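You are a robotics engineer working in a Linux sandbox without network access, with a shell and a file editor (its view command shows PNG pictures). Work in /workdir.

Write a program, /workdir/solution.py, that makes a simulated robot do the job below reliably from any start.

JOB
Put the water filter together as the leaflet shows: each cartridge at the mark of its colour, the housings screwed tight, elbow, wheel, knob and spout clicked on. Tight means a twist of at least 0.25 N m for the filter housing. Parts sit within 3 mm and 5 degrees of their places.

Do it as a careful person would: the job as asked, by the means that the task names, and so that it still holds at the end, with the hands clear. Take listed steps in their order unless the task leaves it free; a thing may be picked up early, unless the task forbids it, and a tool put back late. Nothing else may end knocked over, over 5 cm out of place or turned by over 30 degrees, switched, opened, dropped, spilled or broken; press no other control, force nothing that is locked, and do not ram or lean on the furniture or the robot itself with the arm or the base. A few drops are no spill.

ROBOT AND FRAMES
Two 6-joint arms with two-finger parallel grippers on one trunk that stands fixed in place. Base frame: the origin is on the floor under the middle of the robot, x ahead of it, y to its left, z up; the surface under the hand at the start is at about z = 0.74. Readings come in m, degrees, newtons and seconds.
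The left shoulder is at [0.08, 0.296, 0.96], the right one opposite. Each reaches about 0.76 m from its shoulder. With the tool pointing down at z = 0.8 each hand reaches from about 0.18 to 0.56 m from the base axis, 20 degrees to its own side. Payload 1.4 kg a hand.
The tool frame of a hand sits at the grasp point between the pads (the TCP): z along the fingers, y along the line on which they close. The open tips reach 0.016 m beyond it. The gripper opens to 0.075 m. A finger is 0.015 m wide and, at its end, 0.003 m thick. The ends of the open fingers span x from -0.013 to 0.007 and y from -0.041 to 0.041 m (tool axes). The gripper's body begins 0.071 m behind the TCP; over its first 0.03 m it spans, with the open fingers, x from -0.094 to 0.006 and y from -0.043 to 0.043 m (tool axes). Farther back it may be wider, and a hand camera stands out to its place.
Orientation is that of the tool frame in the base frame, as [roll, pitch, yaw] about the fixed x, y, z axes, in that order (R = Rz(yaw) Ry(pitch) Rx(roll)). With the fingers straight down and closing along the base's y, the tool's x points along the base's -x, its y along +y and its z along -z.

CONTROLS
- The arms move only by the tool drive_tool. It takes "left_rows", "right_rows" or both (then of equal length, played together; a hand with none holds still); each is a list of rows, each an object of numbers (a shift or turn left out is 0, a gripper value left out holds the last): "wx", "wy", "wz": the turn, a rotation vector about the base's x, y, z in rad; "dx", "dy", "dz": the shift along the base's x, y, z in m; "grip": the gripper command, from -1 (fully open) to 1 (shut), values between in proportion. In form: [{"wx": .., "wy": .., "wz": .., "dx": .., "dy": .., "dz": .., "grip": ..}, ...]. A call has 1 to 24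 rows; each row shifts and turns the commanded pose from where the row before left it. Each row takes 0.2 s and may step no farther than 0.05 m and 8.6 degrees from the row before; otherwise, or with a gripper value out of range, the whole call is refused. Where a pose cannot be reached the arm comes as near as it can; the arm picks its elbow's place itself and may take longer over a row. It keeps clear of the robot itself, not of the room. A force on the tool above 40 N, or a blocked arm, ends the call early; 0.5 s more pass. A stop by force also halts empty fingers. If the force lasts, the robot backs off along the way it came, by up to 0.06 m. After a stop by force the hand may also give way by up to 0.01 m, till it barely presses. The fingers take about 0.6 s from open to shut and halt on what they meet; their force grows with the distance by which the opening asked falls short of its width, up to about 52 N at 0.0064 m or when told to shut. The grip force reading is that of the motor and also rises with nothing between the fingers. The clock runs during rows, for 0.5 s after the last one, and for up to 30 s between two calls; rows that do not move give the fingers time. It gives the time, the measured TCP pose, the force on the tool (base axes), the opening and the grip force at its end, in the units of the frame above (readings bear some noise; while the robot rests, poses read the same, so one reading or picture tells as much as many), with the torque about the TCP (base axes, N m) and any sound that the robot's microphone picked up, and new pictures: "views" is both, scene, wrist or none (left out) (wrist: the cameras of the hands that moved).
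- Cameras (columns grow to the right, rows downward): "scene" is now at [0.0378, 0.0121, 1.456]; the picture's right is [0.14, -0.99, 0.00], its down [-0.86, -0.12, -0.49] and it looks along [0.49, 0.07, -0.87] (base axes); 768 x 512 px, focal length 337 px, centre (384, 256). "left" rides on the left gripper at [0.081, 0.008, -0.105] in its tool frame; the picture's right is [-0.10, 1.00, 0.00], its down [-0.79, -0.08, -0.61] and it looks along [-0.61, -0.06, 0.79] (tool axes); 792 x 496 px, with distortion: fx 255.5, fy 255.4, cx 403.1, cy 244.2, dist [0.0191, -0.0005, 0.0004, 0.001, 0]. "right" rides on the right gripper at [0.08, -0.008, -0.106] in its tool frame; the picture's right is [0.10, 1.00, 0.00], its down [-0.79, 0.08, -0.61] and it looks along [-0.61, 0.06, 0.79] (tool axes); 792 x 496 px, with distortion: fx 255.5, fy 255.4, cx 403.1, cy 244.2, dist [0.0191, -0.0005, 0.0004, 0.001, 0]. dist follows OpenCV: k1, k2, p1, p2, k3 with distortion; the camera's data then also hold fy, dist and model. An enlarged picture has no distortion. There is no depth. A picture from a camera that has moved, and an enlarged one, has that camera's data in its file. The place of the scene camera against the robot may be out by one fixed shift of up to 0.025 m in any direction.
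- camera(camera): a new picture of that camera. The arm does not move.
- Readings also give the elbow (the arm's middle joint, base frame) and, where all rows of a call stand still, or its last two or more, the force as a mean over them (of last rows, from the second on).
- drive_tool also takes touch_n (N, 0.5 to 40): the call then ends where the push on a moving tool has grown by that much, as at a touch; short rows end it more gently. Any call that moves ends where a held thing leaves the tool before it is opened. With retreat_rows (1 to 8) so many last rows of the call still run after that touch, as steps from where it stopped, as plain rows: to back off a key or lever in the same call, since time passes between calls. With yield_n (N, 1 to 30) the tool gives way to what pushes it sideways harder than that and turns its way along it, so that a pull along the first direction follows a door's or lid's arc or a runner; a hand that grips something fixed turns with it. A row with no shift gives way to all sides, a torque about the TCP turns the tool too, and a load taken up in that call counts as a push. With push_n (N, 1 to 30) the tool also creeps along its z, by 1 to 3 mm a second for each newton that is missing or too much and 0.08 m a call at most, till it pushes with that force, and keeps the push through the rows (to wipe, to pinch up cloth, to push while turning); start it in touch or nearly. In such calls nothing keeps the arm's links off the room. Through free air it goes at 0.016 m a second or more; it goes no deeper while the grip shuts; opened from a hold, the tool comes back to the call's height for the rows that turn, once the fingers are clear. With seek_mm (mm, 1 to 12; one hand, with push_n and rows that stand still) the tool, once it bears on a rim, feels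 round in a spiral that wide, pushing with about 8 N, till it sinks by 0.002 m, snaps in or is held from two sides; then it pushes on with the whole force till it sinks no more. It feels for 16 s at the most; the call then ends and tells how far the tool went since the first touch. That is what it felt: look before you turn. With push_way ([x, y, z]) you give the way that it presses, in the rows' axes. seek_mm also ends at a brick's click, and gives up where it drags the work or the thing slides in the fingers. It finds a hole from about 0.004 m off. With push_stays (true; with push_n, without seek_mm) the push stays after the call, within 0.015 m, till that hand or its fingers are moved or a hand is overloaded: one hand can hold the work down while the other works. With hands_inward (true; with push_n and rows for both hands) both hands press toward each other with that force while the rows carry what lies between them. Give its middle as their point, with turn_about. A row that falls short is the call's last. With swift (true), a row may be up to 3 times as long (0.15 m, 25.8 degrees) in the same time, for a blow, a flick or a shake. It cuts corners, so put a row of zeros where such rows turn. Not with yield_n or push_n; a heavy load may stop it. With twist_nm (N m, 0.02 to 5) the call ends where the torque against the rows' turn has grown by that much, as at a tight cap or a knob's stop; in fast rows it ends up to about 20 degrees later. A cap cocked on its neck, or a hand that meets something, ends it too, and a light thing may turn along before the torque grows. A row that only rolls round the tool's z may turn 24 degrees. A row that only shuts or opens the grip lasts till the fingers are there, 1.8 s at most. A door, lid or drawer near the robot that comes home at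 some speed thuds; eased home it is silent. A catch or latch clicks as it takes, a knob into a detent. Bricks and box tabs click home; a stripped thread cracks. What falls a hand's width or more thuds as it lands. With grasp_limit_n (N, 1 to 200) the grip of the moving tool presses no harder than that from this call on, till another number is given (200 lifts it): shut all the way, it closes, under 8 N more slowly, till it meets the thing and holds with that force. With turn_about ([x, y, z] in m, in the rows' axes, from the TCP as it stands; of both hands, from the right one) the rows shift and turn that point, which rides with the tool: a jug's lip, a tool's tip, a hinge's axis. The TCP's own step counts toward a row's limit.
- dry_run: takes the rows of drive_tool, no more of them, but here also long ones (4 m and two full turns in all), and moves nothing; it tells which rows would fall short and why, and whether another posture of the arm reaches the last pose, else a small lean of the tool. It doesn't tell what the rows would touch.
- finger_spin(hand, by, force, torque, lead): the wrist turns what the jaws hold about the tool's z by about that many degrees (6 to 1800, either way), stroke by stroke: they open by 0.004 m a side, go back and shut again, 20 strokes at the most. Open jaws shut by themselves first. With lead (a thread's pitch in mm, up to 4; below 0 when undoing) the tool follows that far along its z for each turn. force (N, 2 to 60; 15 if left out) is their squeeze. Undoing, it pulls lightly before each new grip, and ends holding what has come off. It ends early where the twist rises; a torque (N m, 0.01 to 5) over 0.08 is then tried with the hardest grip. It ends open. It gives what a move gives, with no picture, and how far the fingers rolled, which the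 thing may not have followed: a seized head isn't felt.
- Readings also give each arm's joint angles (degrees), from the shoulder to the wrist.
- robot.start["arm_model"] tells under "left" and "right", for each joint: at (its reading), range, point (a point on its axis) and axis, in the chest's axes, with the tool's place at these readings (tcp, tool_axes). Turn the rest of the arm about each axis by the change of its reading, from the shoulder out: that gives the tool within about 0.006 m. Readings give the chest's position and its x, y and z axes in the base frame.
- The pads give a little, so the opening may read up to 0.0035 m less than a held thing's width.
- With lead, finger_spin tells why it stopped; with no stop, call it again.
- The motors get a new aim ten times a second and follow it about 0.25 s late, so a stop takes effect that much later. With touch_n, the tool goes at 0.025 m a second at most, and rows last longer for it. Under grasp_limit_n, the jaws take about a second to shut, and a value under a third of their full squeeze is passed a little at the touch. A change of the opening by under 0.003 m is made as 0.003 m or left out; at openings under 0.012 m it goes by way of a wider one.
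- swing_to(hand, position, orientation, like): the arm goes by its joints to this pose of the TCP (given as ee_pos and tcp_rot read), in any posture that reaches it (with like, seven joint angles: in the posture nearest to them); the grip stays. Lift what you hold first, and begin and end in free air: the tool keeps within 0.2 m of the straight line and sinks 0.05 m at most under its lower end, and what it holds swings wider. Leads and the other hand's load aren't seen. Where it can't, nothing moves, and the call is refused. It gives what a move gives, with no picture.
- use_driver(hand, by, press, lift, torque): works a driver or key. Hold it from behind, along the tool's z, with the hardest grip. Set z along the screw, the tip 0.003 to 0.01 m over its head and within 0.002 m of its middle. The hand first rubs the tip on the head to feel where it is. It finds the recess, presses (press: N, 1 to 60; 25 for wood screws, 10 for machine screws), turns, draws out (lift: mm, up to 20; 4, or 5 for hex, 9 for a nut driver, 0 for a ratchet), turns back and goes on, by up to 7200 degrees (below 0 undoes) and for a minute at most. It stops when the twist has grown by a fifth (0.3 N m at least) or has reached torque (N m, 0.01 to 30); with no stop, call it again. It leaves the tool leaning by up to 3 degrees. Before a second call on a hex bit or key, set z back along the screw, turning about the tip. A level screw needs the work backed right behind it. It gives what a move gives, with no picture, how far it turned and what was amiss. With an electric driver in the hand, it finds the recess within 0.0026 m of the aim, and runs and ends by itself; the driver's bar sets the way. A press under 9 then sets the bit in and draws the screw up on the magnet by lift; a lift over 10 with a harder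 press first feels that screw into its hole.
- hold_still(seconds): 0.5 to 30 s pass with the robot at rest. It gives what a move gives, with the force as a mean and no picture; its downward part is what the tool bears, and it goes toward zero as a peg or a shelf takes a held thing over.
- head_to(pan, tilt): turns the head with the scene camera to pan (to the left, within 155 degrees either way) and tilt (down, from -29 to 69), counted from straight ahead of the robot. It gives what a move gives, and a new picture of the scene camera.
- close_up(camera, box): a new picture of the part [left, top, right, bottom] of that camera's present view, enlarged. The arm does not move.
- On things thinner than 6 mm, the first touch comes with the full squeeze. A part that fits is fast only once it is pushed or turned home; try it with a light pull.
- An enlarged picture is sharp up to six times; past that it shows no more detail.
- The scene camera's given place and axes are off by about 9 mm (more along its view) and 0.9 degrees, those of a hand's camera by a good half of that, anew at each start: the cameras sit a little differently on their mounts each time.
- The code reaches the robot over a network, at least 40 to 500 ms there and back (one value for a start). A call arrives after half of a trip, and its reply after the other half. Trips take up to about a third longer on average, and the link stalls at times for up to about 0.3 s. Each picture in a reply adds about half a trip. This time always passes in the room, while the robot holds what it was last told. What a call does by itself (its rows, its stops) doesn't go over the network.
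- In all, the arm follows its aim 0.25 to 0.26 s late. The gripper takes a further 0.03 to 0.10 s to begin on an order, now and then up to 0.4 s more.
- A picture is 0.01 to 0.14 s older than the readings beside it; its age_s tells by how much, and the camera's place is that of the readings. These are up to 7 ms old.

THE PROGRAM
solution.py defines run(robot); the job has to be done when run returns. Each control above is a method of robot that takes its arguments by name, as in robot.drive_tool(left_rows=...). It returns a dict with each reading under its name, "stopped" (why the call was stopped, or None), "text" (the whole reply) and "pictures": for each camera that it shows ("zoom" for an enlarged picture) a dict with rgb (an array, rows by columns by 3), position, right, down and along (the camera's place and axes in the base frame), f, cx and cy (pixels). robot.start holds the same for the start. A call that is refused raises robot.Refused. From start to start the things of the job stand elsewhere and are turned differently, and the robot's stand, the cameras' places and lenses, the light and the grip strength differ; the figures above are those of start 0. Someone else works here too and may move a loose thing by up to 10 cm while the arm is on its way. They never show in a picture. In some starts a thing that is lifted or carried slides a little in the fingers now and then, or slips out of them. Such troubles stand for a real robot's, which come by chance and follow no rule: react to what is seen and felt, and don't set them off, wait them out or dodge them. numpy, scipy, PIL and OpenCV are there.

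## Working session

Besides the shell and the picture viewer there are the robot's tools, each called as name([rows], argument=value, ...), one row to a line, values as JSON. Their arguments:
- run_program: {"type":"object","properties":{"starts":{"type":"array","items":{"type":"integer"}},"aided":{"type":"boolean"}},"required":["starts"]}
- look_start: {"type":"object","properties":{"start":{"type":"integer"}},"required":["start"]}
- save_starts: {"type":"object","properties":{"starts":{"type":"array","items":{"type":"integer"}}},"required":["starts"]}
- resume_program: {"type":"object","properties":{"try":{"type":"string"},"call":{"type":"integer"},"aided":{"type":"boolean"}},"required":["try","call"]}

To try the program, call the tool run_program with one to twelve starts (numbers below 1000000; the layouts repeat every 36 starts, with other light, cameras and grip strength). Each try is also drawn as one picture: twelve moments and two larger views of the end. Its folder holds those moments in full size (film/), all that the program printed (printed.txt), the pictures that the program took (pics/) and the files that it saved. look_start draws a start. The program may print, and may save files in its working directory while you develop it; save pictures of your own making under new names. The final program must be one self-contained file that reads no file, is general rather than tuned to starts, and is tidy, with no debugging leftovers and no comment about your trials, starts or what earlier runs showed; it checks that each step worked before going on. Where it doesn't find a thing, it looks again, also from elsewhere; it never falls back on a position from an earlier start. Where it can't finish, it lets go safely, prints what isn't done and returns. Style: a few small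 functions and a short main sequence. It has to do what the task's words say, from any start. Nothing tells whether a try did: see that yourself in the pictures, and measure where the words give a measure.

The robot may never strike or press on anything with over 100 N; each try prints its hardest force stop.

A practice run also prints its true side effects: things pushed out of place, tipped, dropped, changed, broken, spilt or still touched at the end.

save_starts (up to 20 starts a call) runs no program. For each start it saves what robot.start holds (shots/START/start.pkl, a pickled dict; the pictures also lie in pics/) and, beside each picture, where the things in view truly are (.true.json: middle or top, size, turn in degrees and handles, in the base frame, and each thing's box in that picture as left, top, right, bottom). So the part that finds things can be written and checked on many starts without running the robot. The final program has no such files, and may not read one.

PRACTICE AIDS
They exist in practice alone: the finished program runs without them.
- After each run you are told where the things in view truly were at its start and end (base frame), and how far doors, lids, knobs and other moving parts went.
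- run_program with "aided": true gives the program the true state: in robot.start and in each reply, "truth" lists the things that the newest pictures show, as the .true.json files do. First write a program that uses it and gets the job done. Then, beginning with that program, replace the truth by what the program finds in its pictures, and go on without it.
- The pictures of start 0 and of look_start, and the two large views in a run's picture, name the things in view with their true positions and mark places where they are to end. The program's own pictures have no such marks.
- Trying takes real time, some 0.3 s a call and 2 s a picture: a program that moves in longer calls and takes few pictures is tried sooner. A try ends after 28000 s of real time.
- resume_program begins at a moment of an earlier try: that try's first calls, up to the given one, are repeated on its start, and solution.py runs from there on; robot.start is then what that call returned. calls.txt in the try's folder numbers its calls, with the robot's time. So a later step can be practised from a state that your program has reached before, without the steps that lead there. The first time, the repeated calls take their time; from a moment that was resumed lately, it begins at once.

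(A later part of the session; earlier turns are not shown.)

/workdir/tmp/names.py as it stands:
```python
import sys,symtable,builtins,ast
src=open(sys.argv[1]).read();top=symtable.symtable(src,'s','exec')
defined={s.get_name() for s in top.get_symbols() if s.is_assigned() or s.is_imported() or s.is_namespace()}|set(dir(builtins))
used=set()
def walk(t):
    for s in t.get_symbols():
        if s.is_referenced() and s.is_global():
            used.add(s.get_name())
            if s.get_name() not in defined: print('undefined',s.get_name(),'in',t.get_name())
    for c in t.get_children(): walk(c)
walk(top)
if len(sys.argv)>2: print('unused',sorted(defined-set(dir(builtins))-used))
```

```bash
cd /workdir; ls; wc -l src/*.py; ls runs | tail -20; cat mk.sh; cat exp/tail.py; cat exp/full.py
```

```text
__pycache__
exp
kin.py
mk.sh
old
pics
runs
shots
solution.py
src
src_bak1
src_bak2
src_bak3
src_bak4
src_old_1613
start0
tmp
  190 src/arm.py
  171 src/geom.py
  409 src/job.py
  214 src/parts.py
  216 src/plan.py
  192 src/survey.py
  333 src/vision.py
  256 src/work.py
 1981 total
030_start218
030_start219
030_start220
030_start221
030_start222
030_start223
030_start224
030_start225
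031_start255
031_start256
031_start257
031_start260
031_start261
031_start266
031_start269
031_start273
031_start275
031_start277
031_start279
031_start284
#!/bin/bash
# mk.sh [exp file]: dev build
cd /workdir; cat src/{geom,vision,parts,arm,survey,plan,work,job}.py $1 exp/devhooks.py > solution.py; python -m py_compile solution.py; python tmp/names.py solution.py; date


def run(robot):
    cell = Cell(robot)
    DEV['draw'] = False
    for arm in cell.arms:
        persist(cell, calibrate, arm)
    persist(cell, survey, cell)
    DEV['draw'] = True
    plan = steps(cell)
    for kind, seat in [(HOUSING, shift(x, 0, DECK + 4)) for x in NECKS] + [(KNOB, shift(160, -28, DECK))]:
        ghost = Thing(cell, kind)
        ghost.local, ghost.carrier, ghost.fast = seat, cell.base, True
        cell.things.append(ghost)
    for i in (9, 12):
        say('=== STEP', i, plan[i][1].kind.name)
        try:
            persist(cell, mount, *plan[i])
        except Setback as trouble:
            print(f"Stopped: {trouble}.")
    persist(cell, stand_back, cell)
    snap(cell.head, apply(cell.base.X, lattice((-.2, .2), (-.06, .06), (0, .2))), 'end')
    print(cell.elbow.fast, cell.spout.fast, true_turn(), 'setbacks', DEV.get('setbacks', 0))
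    pickle.dump(([(t.local, t.carrier is not None) for t in cell.things], cell.head.mount), open('tail.pkl', 'wb'))


def run(robot):
    cell, todo, first = resume(robot)
    try:
        if cell is None:
            cell = Cell(robot)
            DEV['draw'] = False
            for arm in cell.arms:
                persist(cell, calibrate, arm)
            persist(cell, survey, cell)
            read_marks(cell)
            DEV['draw'] = True
            todo = [(i, cell.things.index(s[1])) for i, s in enumerate(steps(cell))]
        plan = steps(cell)
        for i, j in todo[first:]:
            checkpoint(cell, todo, i)
            say('=== STEP', i, cell.things[j].kind.name)
            persist(cell, mount, plan[i][0], cell.things[j], plan[i][2])
    except Setback as trouble:
        print(f"Stopped: {trouble}.")
    with suppress(Setback):
        persist(cell, stand_back, cell)
    undone = [thing.kind.name for thing in cell.things if thing.kind.grips and not thing.fast]
    print("Not mounted: " + ", ".join(undone) if undone else "The water filter is put together.", 'setbacks', DEV.get('setbacks', 0))
    if cell.base.local is not None:
        snap(cell.head, apply(cell.base.X, lattice((-.2, .2), (-.06, .06), (0, .2))), 'end')
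```

```bash
cd /workdir; cat src/plan.py
```

```text
# ---------------------------------------------------------------- planning

REGRIP, SLACK = 3.0, 0.008
LEEWAY = 2 * MM + 0.06 * norm(PROBES - (0.003, 0, 0.016))
TRUNK = Shape(box((-300, 165), (-425, 425), (0, 895)), box((-90, 50), (-70, 70), (895, 1600))), np.eye(4)


def clearance(arm, q, opening, bodies, load=None):
    """For each posture, how far the arm and the points that it carries stay from the bodies and the table."""
    points, radii = arm.balls(q, opening)
    if load is not None:
        points, radii = np.concatenate([points, apply(arm.tool(q), load)], -2), np.r_[radii, np.zeros(len(load))]
    return (np.minimum(gaps(bodies, points), points[..., 2] - TABLE) - radii).min(-1)


def load_of(arm):
    return None if arm.held is None else apply(arm.held.local, arm.held.kind.corners)


def obstacles(arm, *without):
    return arm.cell.bodies(arm.held, *without) + arm.cell.other(arm).bodies() + [TRUNK]


def through(*stops):
    """A dense path through the given joint angles."""
    legs = [np.linspace(a, b, 2 + int(np.abs(b - a).max() / 0.035))[1:] for a, b in zip(stops, stops[1:])]
    return np.vstack([stops[0], *legs])


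def route(arm, goal, bodies):
    """A path of joint angles to the goal that keeps the arm and its load clear of the bodies."""
    room = partial(clearance, arm, opening=arm.width, bodies=bodies, load=load_of(arm))
    ends = np.array([arm.q, goal])
    near = room(ends) - 1.5 * MM

    def lifted(q, height):
        T = arm.tool(q)
        inward = unit((FOOT[arm.name] - T[:3, 3]) * [1, 1, 0])
        return arm.joints(pose(p=height * (UP + 0.5 * inward)) @ T)

    rng = np.random.default_rng(0)
    detours = [[]] + [[lifted(arm.q, a), lifted(goal, b)] for h in (0.03, 0.06, 0.1, 0.16) for a, b in ((h, 0), (0, h), (h, h))]
    for _ in range(120):
        a, b = [lifted(q, h) for q, h in zip(ends, rng.uniform(0, 0.15, 2))]
        detours.append([a, (a + b) / 2 + rng.normal(size=6) * 0.3 - [0, 0.3, 0, 0, 0, 0], b])
    for wanted in (0.025, 0.01):
        for vias in detours:
            path = through(arm.q, *vias, goal)
            if margin(path).min() >= min(0, margin(ends).min()) - 0.01:
                tool = arm.tool(path)[:, :3, 3]
                needed = np.min([gap + 0.2 * norm(tool - end) for gap, end in zip(near, tool[[0, -1]])], 0).clip(max=wanted)
                if (room(path) >= needed).all():
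                    return path
    raise Setback(f"no free way for the {arm.name} arm")


def travel(arm, T, *extra):
    goal = arm.joints(T)
    if np.abs(goal - arm.q).max() > 1.5 * DEG:
        arm.follow(route(arm, goal, obstacles(arm) + list(extra)), 0.8)


def park(arm, *extra):
    """Moves an arm to its side, out of the head camera's view."""
    side = SIDE[arm.name]
    travel(arm, pose(tool_axes(1.4 * side), (0.12, 0.58 * side, 1.0)), *extra)


def lookouts(arm, points, count, rng):
    """Postures, as unlike as can be, from which the hand's camera sees the points from well clear of everything."""
    n, middle = 3000, points.mean(0)
    heading = bearing(middle - FOOT[arm.name]) + rng.uniform(-0.7, 0.7, n)
    R = tool_axes(heading, rng.uniform(0.1, 1.0, n)) @ rz(rng.uniform(-0.5, 0.5, n))
    q = arm.joints(pose(R, middle * [1, 1, 0] + rng.uniform((-0.25, -0.25, 0.88), (0.05, 0.25, 1.02), (n, 3))))
    q = q[margin(q) > 0.2]
    C = arm.camera(q)
    seen = np.array([Lens(arm.picture, T).shows(points, 50).mean() for T in C])
    q = q[(seen > 0.75) & (norm(C[:, :3, 3] - middle) < 0.36)][:250]
    q = q[clearance(arm, q, OPEN, obstacles(arm)) > 0.045]
    chosen = list(q[np.argsort(norm(q - q.mean(0)))[:1]]) if len(q) else []
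    while 0 < len(chosen) < count:
        chosen.append(q[norm(q[:, None] - chosen).min(1).argmax()])
    return chosen


def above(T, far=0.085):
    """A pose on the way to T, from above and behind."""
    return pose(p=far * unit(UP - T[..., :3, 2])) @ T


def stances(arm, thing, X, ways, rise, slack=OPEN, spin=True):
    """For each pose X of a thing and each way to hold it: how awkward that is, and the tool's pose."""
    spins = pose(rz(circle(24 if thing.kind.round and spin else 1)))
    T = X[:, None, None] @ spins @ np.array([way.T for way in ways])[:, None]
    cost = np.full(T.shape[:3], np.inf)
    at = np.nonzero((T[..., 2, 2] < 0.1) & (np.abs(T[..., 2, 1]) < 0.55) & (margin(inverse(arm.name, T)) > -0.05))
    q = arm.joints(np.stack([T[at], above(T[at], 0.03), above(T[at]), raised(T[at], rise)], 1))
    room = margin(q).min(1)
    at, q, room = tuple(index[room > 0.05] for index in at), q[room > 0.05], room[room > 0.05]
    opening = np.array([min(way.opening, way.width + slack) for way in ways])[at[1]]
    points, radii = arm.balls(q, opening[:, None])
    own = gaps([(thing.kind.shape, np.eye(4))], apply(inv(X)[at[0], None], points[:, :3]))
    gap = np.minimum(gaps(arm.cell.bodies(thing) + [TRUNK], points), points[..., 2] - TABLE)
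    gap[:, :3] = np.minimum(gap[:, :3], own + 3 * MM)
    tightness = (np.r_[LEEWAY, [0.012] * 7] / (gap - radii).clip(1e-5)).max((1, 2))
    cost[at] = np.where(tightness < 3, tightness ** 2 + 0.1 / room + 3 * T[at][:, 2, 1] ** 2 + 0.3 * np.abs(q[:, 0, 4:]).sum(1), np.inf)
    best = cost.argmin(2)[..., None]
    return np.take_along_axis(cost, best, 2)[..., 0] + [way.cost for way in ways], np.take_along_axis(T, best[..., None, None], 2)[:, :, 0]


def free_places(cell, thing):
    """Poses in which a thing could be put down between the arms, clear of everything."""
    kind = thing.kind
    spots = lattice(np.arange(0.26, 0.6, 0.02), np.arange(-0.5, 0.5, 0.02), TABLE)
    room = np.minimum(gaps(cell.bodies(thing), spots + UP * 0.005, 0.15), inside(cell.outline, spots))
    chosen = []
    for i in np.argsort(norm(spots - (0.35, 0, TABLE)) * 0.1 - room.clip(max=kind.radius + 0.05)):
        if room[i] > 0.6 * kind.radius + 0.02 and all(norm(spots[i] - spot) > 0.075 for spot in chosen) and len(chosen) < 24:
            chosen.append(spots[i])
    X = (pose(p=chosen)[:, None] @ [X for X in kind.layings(12) if X[2, 2] > -0.9]).reshape(-1, 4, 4)
    corners = apply(X, kind.corners)
    return X[np.minimum(gaps(cell.bodies(thing), corners), inside(cell.outline, corners)).min(1) > 0.015]


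def swivels(thing, seat):
    """The angles by which a thing can stand turned on its seat and from there be turned back past its neighbours."""
    if thing.kind is not SPOUT:
        return np.zeros(1)
    cell, angles = thing.cell, np.radians(np.outer((1, -1), np.arange(15, 271, 15)))
    room = gaps(cell.bodies(thing, cell.base), apply(cell.base.X @ seat @ pose(rz(angles)), thing.kind.corners)).min(-1)
    return np.r_[0, angles[np.cumprod(room > 0.012, 1) > 0]]


class Plan:
    """The least awkward way to bring a thing to its seat, putting it down and taking it anew where that helps."""

    def __init__(self, thing, seat, rise):
        self.cell, self.thing, self.rise, angles = thing.cell, thing, rise, swivels(thing, seat)
        self.seats, self.turning = self.cell.base.X @ seat @ pose(rz(angles)), (angles != 0) * REGRIP + np.abs(angles)
        self.places, self.rest = np.zeros((0, 4, 4)), np.zeros(0)

    def widen(self):
        """Adds the places on the table, each with the cost of the rest of the way from there."""
        ways, arms = self.thing.kind.grips, self.cell.arms
        seating = {arm: self.seating(arm, ways)[0].min(0) for arm in arms}
        self.places = free_places(self.cell, self.thing)
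        self.handling = {arm: stances(arm, self.thing, self.places, ways, 0.04)[0] for arm in arms}
        self.rest = np.full(len(self.places), np.inf)
        for _ in range(3):
            self.rest = REGRIP + np.min([(self.handling[arm] + self.onward(arm, seating[arm])).min(1) for arm in arms], 0)

    def seating(self, arm, ways):
        cost, T = stances(arm, self.thing, self.seats, ways, self.rise, SLACK)
        return cost + self.turning[:, None], T

    def onward(self, arm, seating):
        """For each way to hold, the cost of the rest of the way."""
        return np.minimum(seating, (self.handling[arm] + self.rest[:, None]).min(0)) if len(self.places) else seating

    def take(self):
        """The arm, the way to hold and the tool's pose with which to pick the thing up."""
        ways, options = self.thing.kind.grips, []
        for arm in self.cell.arms:
            cost, T = stances(arm, self.thing, self.thing.X[None], ways, 0.05)
            options += zip(cost[0] + self.onward(arm, self.seating(arm, ways)[0].min(0)), [arm] * len(ways), ways, T[0])
        cost, *choice = min(options, key=lambda option: option[0])
        if cost > 2.5 * REGRIP and not len(self.places):
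            self.widen()
            return self.take() if len(self.places) else choice
        if cost == np.inf:
            raise Setback(f"the {self.thing.kind.name} is out of reach")
        return choice

    def bring(self, arm, aside=False):
        """Whether the thing, as it is held, goes to its seat now, and its pose there or at a place on the table."""
        way = copy.copy(arm.way)
        way.T = inv(self.thing.local)
        cost, T = self.seating(arm, [way])
        cost += np.inf if aside else 0
        if cost.min() == np.inf and not len(self.places):
            self.widen()
        if len(self.places):
            more = stances(arm, self.thing, self.places, [way], 0.04)
            cost, T = np.r_[cost, more[0] + self.rest.clip(max=100)[:, None]], np.r_[T, more[1]]
        if cost.min() == np.inf:
            raise Setback(f"there is nowhere to take the {self.thing.kind.name}")
        return cost.argmin() < len(self.seats), T[cost.argmin(), 0] @ self.thing.local


def best_hold(thing, ways, spin=True):
    """The arm and the way to hold that get at a thing on its seat most easily."""
    options = []
    for arm in thing.cell.arms:
        cost, T = stances(arm, thing, thing.X[None], ways, 0, spin=spin)
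        options += zip(cost[0], [arm] * len(ways), ways, T[0])
    cost, arm, way, T = min(options, key=lambda option: option[0])
    if cost == np.inf:
        raise Setback(f"no hand gets at the {thing.kind.name}")
    thing.put(T @ inv(way.T), thing.carrier)
    return arm, way


def stroke(thing, ways, angle):
    """The arm and the way to hold that turn a thing on its seat furthest towards the angle, and how far that is."""
    angles, options = np.linspace(0, angle, 2 + int(abs(angle) / (15 * DEG))), []
    for arm in thing.cell.arms:
        cost = np.maximum.accumulate(stances(arm, thing, thing.X @ pose(rz(angles)), ways, 0, spin=False)[0])
        merits = (3 * np.abs(angles) + REGRIP * (angles == angle))[:, None] - cost
        i, j = np.unravel_index(merits[1:].argmax(), merits[1:].shape)
        options.append((merits[i + 1, j], arm, ways[j], angles[i + 1]))
    best, *choice = max(options, key=lambda option: option[0])
    if best == -np.inf:
        raise Setback(f"no hand gets at the {thing.kind.name}")
    return choice
```

```bash
cd /workdir; cat src/job.py
```

```text
# ---------------------------------------------------------------- keeping track of things

CLUTTER = Shape(box((150, 900), (-800, 800), (0, 920))), np.eye(4)
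GAZE = 0, 53


def unknown(cell):
    return [thing for thing in cell.things if thing.local is None]


def clear_view(cell):
    for arm in cell.arms:
        if arm.held is None:
            park(arm, CLUTTER)


def survey(cell):
    """Finds the things whose places are not known: with the head turned three ways, and then with the hands."""
    for gaze in (GAZE, (22, 50), (-22, 50)):
        if unknown(cell):
            cell.head.turn(*gaze)
            view = cell.head.whole()
            cell.outline = table_top(view) if cell.outline is None else cell.outline
        for thing in unknown(cell):
            cell.find(thing, cell.head, view)
            if thing is cell.base and thing.local is not None and not cell.head.level_known:
                thing.put(cell.head.level(thing.X))
                view = cell.head.whole()
                cell.outline = table_top(view)
    cell.head.turn(*GAZE)
    for arm, (y, heading) in itertools.product(cell.arms, ((0.55, -0.3), (0.12, 0.2))):
        if unknown(cell) and arm.sightings and arm.held is None:
            travel(arm, pose(tool_axes(heading * SIDE[arm.name], 0.25), (0.36, y * SIDE[arm.name], 1.0)), CLUTTER)
            view = arm.whole()
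            for thing in unknown(cell):
                cell.find(thing, arm, view)
            park(arm, CLUTTER)


def strayed(thing):
    """Whether the head's camera shows that a loose thing has gone. One that has only shifted is followed."""
    cell = thing.cell
    if thing.local is None or thing.fast or thing is cell.leaflet or isinstance(thing.carrier, Arm):
        return False
    for shifts, yaw in [(3, 3)] + [(35, 10), (3, 3)] * (thing is cell.base):
        view = cell.head.zoom(apply(thing.X, thing.kind.corners), 0.01 + 3 * shifts * MM)
        fit = cell.fit(thing, thing.X, [view], doubt((shifts, shifts, 3 if thing.carrier else 1), (0.5, 0.5, yaw)))
        if merit(fit) > 0.55 and norm(apply(fit.X - thing.X, thing.kind.middle)) + 0.1 * angle_between(fit.X[:3, 0], thing.X[:3, 0]) > 4 * MM:
            say('shifted', thing.kind.name, (fit.X - thing.X)[:3, 3] / MM)
            thing.put(fit.X, thing.carrier)
        if fit.count < 25 or shifts == 3 and fit.share > (0.7 if thing is cell.base else 0.45):
            return False
    return True


def review(cell, *wanted):
    """Checks that the loose things are where they were, and looks for those that have gone or are wanted."""
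    gone = [thing for thing in cell.things if strayed(thing)]
    if gone or any(thing.local is None for thing in wanted):
        clear_view(cell)
        former = {thing: (thing.local, thing.carrier) for thing in gone if strayed(thing)}
        say('gone', [thing.kind.name for thing in gone], [thing.kind.name for thing in former], [thing.kind.name for thing in unknown(cell)])
        for thing in former:
            thing.forget()
        survey(cell)
        for thing, (local, carrier) in former.items():
            if thing.local is None:
                thing.local, thing.carrier = local, carrier
            elif thing is cell.base and local[:3, 0] @ thing.X[:3, 0] < 0:
                thing.put(thing.X @ pose(rz(math.pi)))
    for thing in wanted:
        if thing.local is None:
            raise Setback(f"the {thing.kind.name} is nowhere to be seen")


def calibrate(arm):
    """Learns where the fingers are in the hand's camera, and where that camera truly is as the arm moves."""
    cell = arm.cell
    clear_view(cell)
    review(cell, cell.base)
    X, T, arm.sightings = cell.base.X, arm.tool(), []
    view = arm.zoom(apply(T, lattice((-0.03, 0.005), (-0.055, 0.055), (-0.03, 0.016))), 0.015)
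    view = View(view.picture, inv(T) @ view.T)
    fit = Fit(finger_shape(arm.width / MM), np.eye(4), [view], np.zeros(3), doubt(5, 0.4))
    if fit.share > 0.6:
        arm.sight(fit, np.eye(4), view.T, doubt(0.2, 1), True)
    marks = apply(X, lattice((-0.17, -0.1, -0.015, 0.07, 0.16), (-0.04, 0.03), DECK * MM))
    stops = lookouts(arm, marks, 8, cell.chance)
    for i in range(len(stops)):
        travel(arm, arm.tool(stops.pop(0 if i == 0 else norm(stops - arm.q).argmin())))
        view = arm.zoom(marks, 0.04)
        spread = doubt(*[(14, 3), (14, 3), (10, 2.5), (7, 1.5), (5, 1)][min(len(arm.sightings), 4)])
        fit = Fit(BASE.shape, X, [view.behind(cell.bodies(cell.base))], view.eye + 0.12 * view.T[:3, 2], spread)
        if fit.share > 0.6:
            arm.sight(fit, X, view.T, doubt(0.4, 0.1))
    park(arm)
    if len(arm.sightings) < 5 or strayed(cell.base) or (cell.base.X != X).any():
        raise Setback(f"the {arm.name} arm could not be calibrated on the base")


def read_marks(cell):
    """Puts the cartridges in the order of the marks of their colours."""
    marks = np.array([lattice((x - 8, x, x + 8), -46, DECK) for x in NECKS]) * MM
    view = cell.head.zoom(apply(cell.base.X, marks.reshape(-1, 3)), 0.04)
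    mark, deck = [np.median(sample(view.log, view.pixels(apply(cell.base.X, marks + (x, 0, 0)))), 1) for x in (0, 0.035)]
    tint = (mark - deck) @ TINT + WHITE
    say('marks', tint.round(2).tolist())
    cell.cartridges = min(itertools.permutations(cell.cartridges), key=lambda order: norm(tint - [c.kind.colour for c in order]).sum())


def back_off(arm, empty):
    """Lifts a hand clear of its work; to empty it, puts down on the table what it still holds."""
    if arm.held is not None:
        arm.jaws(0)
        listen(arm, arm.held)
        if not grips_it(arm, arm.way):
            arm.held.forget()
            arm.held = None
        elif arm.held.fast:
            let_go(arm, arm.cell.base)
    if arm.held is None and arm.squeeze > 5:
        arm.jaws(arm.width + 0.012)
    for _ in range(5):
        T = raised(arm.tool(), 0.025)
        if clearance(arm, arm.q[None], arm.width, obstacles(arm), load_of(arm))[0] > 0.025 or margin(arm.joints(T)) < 0:
            break
        arm.glide(T)
    if empty and arm.held is not None:
        set_down(arm, Plan(arm.held, arm.held.seat, 0.02).bring(arm, aside=True)[1])


def stand_back(cell, empty=True):
    for arm in cell.arms:
        back_off(arm, empty)
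    clear_view(cell)


def persist(cell, task, *args):
    """Does a task, backing off and starting anew after each setback, for a number of times."""
    for left in range(6, -1, -1):
        try:
            if left < 6:
                stand_back(cell, empty=left % 2 == 0)
            return task(*args)
        except (Setback, cell.robot.Refused, ValueError, cv2.error) as trouble:
            say('SETBACK', repr(trouble), [f.name for f in traceback.extract_tb(trouble.__traceback__)])
            snap_whole(*cell.arms, cell.head)
            if not left:
                raise Setback(trouble)


# ---------------------------------------------------------------- the leaflet's steps

PITCH, TIGHT = 3 * MM, 0.4


def inspect(arm, ring, seat):
    """Sees how a ring has landed round its neck: flat, on the rim, or hanging from it."""
    base, ring.local = arm.cell.base, raised(seat, 0.008)
    look_at_base(arm, seat)
    view = close_view(arm, ring)
    guesses = [seat, raised(seat, 0.016), *seat @ pose(rz(circle(6))) @ shift(0, 0, 9) @ pose(rx(14 * DEG))]
    fit = max((arm.cell.fit(ring, base.X @ X, [view], doubt(2, 4)) for X in guesses), key=merit)
    report(fit, 'inspect')
    if fit.share < 0.5:
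        raise Setback("the ring is not round its neck")
    ring.put(fit.X, base)
    state(arm, ring, seat, 'inspected')
    ring.fast = (ring.local - seat)[2, 3] < 3 * MM and ring.local[2, 2] > math.cos(4.5 * DEG)


def push_down(ring, seat):
    """Pushes a ring down its neck with two fingertips, one of them on its high side; gives the arm."""
    ring.local = seat @ pose(rz(bearing(ring.local[:3, 2]) + math.pi / 2))
    arm, way = best_hold(ring, RING_PUSHES, spin=False)
    say('push down', arm.name, desc(ring.X @ way.T))
    park(arm.cell.other(arm))
    travel(arm, raised(ring.X @ way.T, 0.045))
    arm.jaws(way.opening)
    look_at_base(arm, seat)
    T = ring.X @ way.T
    arm.settle(raised(T, 0.02), way.pad, vertical=0.3)
    snap(arm, ring.middle, 'push', 0.05)
    arm.glide(raised(T, -0.002), 0.1, free=False, touch_n=10)
    say('pushed', (arm.tool() - T)[:3, 3] / MM, arm.force)
    snap(arm, ring.middle, 'pushed', 0.05)
    arm.glide(raised(T, 0.025))
    arm.glide(above(T, 0.09))
    return arm


def lay(ring, seat):
    """Lets a ring drop over its neck from just above it, and pushes it down if it hangs."""
    if ring.carrier is not ring.cell.base:
        arm, over = fetch(ring, raised(seat, 0.02), 0.004)
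        hover(arm, over, 0)
        let_go(arm, ring.cell.base)
        inspect(arm, ring, seat)
    for _ in range(3):
        if not ring.fast:
            inspect(push_down(ring, seat), ring, seat)
    if not ring.fast:
        raise Setback("the ring hangs on its neck")
    ring.local = seat


def stand(housing, seat):
    """Lowers a housing over its cartridge till it rests on the thread."""
    base = housing.cell.base
    arm, resting = fetch(housing, raised(seat, 0.0125), 0.08)
    hover(arm, resting, 0.084)
    if arm.glide(holding_at(arm, base.X @ resting, 0.03), touch_n=15):
        raise Setback("the housing has met something on its way down")
    line_up(arm, resting, 0.024)
    descend(arm, base.X @ resting, 0.008)
    if coax(arm, base.X @ resting) > 0.011:
        raise Setback("the housing does not go down to its neck")
    let_go(arm, base)
    housing.local = resting


def turn_down(arm, housing, way, angle, pace):
    """One stroke at a housing's cap; gives the twist with which it has ended."""
    def turned():
        return bearing((inv(housing.X) @ arm.tool() @ inv(way.T))[:3, 0])

    shut(arm, housing, way)
    resists = wind(arm, housing, way, 0, angle, pace, 3, twist_nm=0.3)
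    say('   turned %.0f' % (turned() / DEG), 'torque %.2f' % twist(arm, housing), resists, step_between(housing.X @ pose(rz(turned())) @ way.T, arm.tool(), apply(arm.tool(), way.pad)) / np.repeat((MM, DEG), 3), arm.force, arm.torque)
    at = turned()
    for _ in range(8 if resists else 0):
        if twist(arm, housing) < 1.25 * TIGHT and at > angle - 8 * DEG:
            wind(arm, housing, way, at, at - 2.5 * DEG, 0.3, 3)
            at -= 2.5 * DEG
            say('   step %.1f %.1f' % (at / DEG, turned() / DEG), 'torque %.2f' % twist(arm, housing), arm.force, arm.torque)
    reached = twist(arm, housing)
    arm.press(arm.tool(), way.pad, np.zeros(3))
    arm.jaws(way.opening)
    wind(arm, housing, way, turned(), 0, 1)
    return reached


def screw(housing, seat):
    """Stands a housing on its neck and turns it by its cap, stroke by stroke, till it is down and tight."""
    if housing.carrier is not housing.cell.base:
        stand(housing, seat)
    housing.local = raised(seat, (housing.local - seat)[2, 3])
    arm, way, angle = stroke(housing, CAP_GRIPS, -120 * DEG)
    say('stroke', arm.name, desc(housing.X @ way.T), angle / DEG)
    approach(arm, housing, way)
    tight = False
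    for count in range(int(-6 * 360 * DEG / angle)):
        if count % 3 == 0 or tight:
            height = measure(arm, housing, seat)[2]
        housing.local = raised(seat, max(height, 4 * MM))
        if tight:
            break
        arm.settle(housing.X @ way.T, way.pad, 2 * MM, 2)
        tight = turn_down(arm, housing, way, angle, 1 if height > 6.5 * MM else 0.5) >= TIGHT
        height += PITCH * angle / (2 * math.pi)
    withdraw(arm, way.opening)
    housing.fast = tight and height < 6.5 * MM
    if not housing.fast:
        raise Setback("the housing is not screwed down")


def turn_on(thing, seat):
    """The angle by which a thing is turned on its seat."""
    return bearing((inv(thing.cell.base.X @ seat) @ thing.X)[:3, 0])


def sight_spout(spout, seat):
    """Sees from several sides how the spout is turned in its socket; it is so shiny that one view can mislead."""
    def fits(yaw, turn):
        X = leaning(cell.base.X @ seat, yaw, 2)
        return [Fit(SPOUT.shape, X, [view], X[:3, 3], doubt((2, 2, 1), (1, 1, turn))) for view in views]

    cell, views, corners = spout.cell, [], apply(spout.X, SPOUT.corners)
    arm = min(cell.arms, key=lambda arm: norm(FOOT[arm.name] - spout.middle))
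    park(cell.other(arm))
    for q in lookouts(arm, corners, 3, cell.chance):
        travel(arm, arm.tool(q))
        views.append(arm.zoom(corners, 0.04).behind(cell.bodies(spout)))
    park(arm)
    look_at_base(arm, seat)
    views.append(cell.head.zoom(corners, 0.04).behind(cell.bodies(spout)))
    yaw = max(turn_on(spout, seat) + np.radians(range(-24, 25, 2)), key=lambda yaw: sum(map(merit, fits(yaw, 0.7))))
    F = fits(yaw, 1.5)
    say('sight_spout', 'was %.1f' % (turn_on(spout, seat) / DEG), 'best %.1f' % (yaw / DEG), [(round(f.share, 2), f.count, round(float(bearing((inv(cell.base.X @ seat) @ f.X)[:3, 0])) / DEG, 1)) for f in F], true_turn())
    if max(map(merit, F)) < 0.55:
        raise Setback("the spout is not in its socket")
    yaw += np.median([bearing((inv(cell.base.X @ seat @ pose(rz(yaw))) @ fit.X)[:3, 0]) for fit in F])
    spout.local = leaning(seat, yaw, 2)
    return yaw


def swivel(spout, seat):
    """Turns the spout, loose in its socket, till it points about the right way; gives the angle that is left."""
    for _ in range(6):
        yaw, angles = sight_spout(spout, seat), swivels(spout, seat)
        nearest = angles[(np.abs(wrap(angles - yaw)) + 0.01 * np.abs(angles)).argmin()]
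        wrong = nearest + wrap(yaw - nearest)
        if abs(wrong) < 12 * DEG:
            return wrong
        spout.local = seat @ pose(rz(wrong))
        arm, way, angle = stroke(spout, SWIVEL_GRIPS, -wrong)
        say('swivel', wrong / DEG, arm.name, desc(spout.X @ way.T), way.at / MM, angle / DEG)
        spout.local = leaning(seat, wrong, 2)
        approach(arm, spout, way)
        shut(arm, spout, way)
        spout.local = seat @ pose(rz(wrong))
        wind(arm, spout, way, 0, angle, 0.5)
        spout.local = seat @ pose(rz(wrong + angle))
        withdraw(arm, way.opening)
    raise Setback("the spout does not turn")


def take_again(thing, seat):
    """Grips a part that stands loosely on its seat, and sets it straight; gives the arm."""
    yaw = swivel(thing, seat) if thing.kind is SPOUT else None
    arm, way = best_hold(thing, thing.kind.grips)
    say('press grip', arm.name, desc(thing.X @ way.T), way.at / MM)
    take(arm, thing, way)
    look_at_base(arm, seat)
    look_in_hand(arm)
    say('taken again', turn_on(thing, seat) / DEG, true_turn())
    if yaw is not None:
        thing.put(thing.X @ pose(rz(yaw - turn_on(thing, seat))), arm)
    arm.glide(holding_at(arm, arm.cell.base.X @ as_turned(thing, seat)), free=False)
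    return arm


def as_turned(thing, seat):
    """A seat, turned as the thing is if that is round."""
    return seat @ pose(rz(thing.kind.round * turn_on(thing, seat)))


def plug(thing, seat, depth):
    """Puts a part on its pin or in its socket and presses it home: till it clicks, or a cartridge till it is down."""
    base, clicks = thing.cell.base, thing.kind not in CARTRIDGES
    if thing.carrier is not base:
        arm, turned = fetch(thing, seat, depth)
        insert(arm, turned, depth)
        if thing.kind is SPOUT:
            let_go(arm, base)
            thing.local = turned
    if thing.carrier is base:
        arm = take_again(thing, seat)
    seat = as_turned(thing, seat)
    push_home(arm, seat, 31 if clicks else 12)
    let_go(arm, base)
    listen(arm, thing)
    thing.local = seat
    if not clicks:
        off = measure(arm, thing, seat)
        thing.fast = norm(off[:2]) < 3 * MM and off[2] < 2.5 * MM and norm(off[3:5]) < 4.5 * DEG
    if not thing.fast:
        raise Setback(f"the {thing.kind.name} does not sit fast")
    thing.local = seat


def steps(cell):
    """The steps in the leaflet's order: what is done, with which part, and that part's seat on the base."""
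    def leftwards(X):
        return X[1, 3]

    necks = [shift(x, 0, DECK) for x in NECKS]
    order = sorted(range(3), key=lambda i: leftwards(cell.base.X @ necks[i]))
    rings, housings = [sorted(things, key=lambda thing: 0 if thing.local is None else leftwards(thing.X))
                       for things in (cell.rings, cell.housings)]
    return [*[(lay, ring, necks[i]) for ring, i in zip(rings, order)],
            *[(partial(plug, depth=0.024), cell.cartridges[i], necks[i]) for i in order],
            *[(screw, housing, necks[i]) for housing, i in zip(housings[::-1], order[::-1])],
            (partial(plug, depth=0.014), cell.elbow, shift(-170, 28, DECK) @ pose(rz(math.pi))),
            (partial(plug, depth=0.008), cell.wheel, shift(-170, -28, DECK)),
            (partial(plug, depth=0.012), cell.knob, shift(160, -28, DECK)),
            (partial(plug, depth=0.022), cell.spout, shift(160, 30, DECK) @ pose(rz(-math.pi / 2)))]


def mount(step, thing, seat):
    """Does one step, going on from where its part is now: on the table, in a hand or loose on its seat."""
    cell = thing.cell
    review(cell, thing)
    thing.seat = seat
    if not thing.fast and not isinstance(thing.carrier, Arm):
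        off = inv(cell.base.X @ seat) @ thing.X
        seated = norm(off[:2, 3]) < 4 * MM + 0.15 * thing.kind.radius and off[2, 3] < 0.022 and off[2, 2] > 0.9
        thing.put(thing.X, cell.base if seated else None)
    if not thing.fast:
        step(thing, seat)


def run(robot):
    cell = Cell(robot)
    try:
        for arm in cell.arms:
            persist(cell, calibrate, arm)
        persist(cell, survey, cell)
        read_marks(cell)
        for step in steps(cell):
            persist(cell, mount, *step)
    except Setback as trouble:
        print(f"Stopped: {trouble}.")
    with suppress(Setback):
        persist(cell, stand_back, cell)
    undone = [thing.kind.name for thing in cell.things if thing.kind.grips and not thing.fast]
    print("Not mounted: " + ", ".join(undone) if undone else "The water filter is put together.")
```

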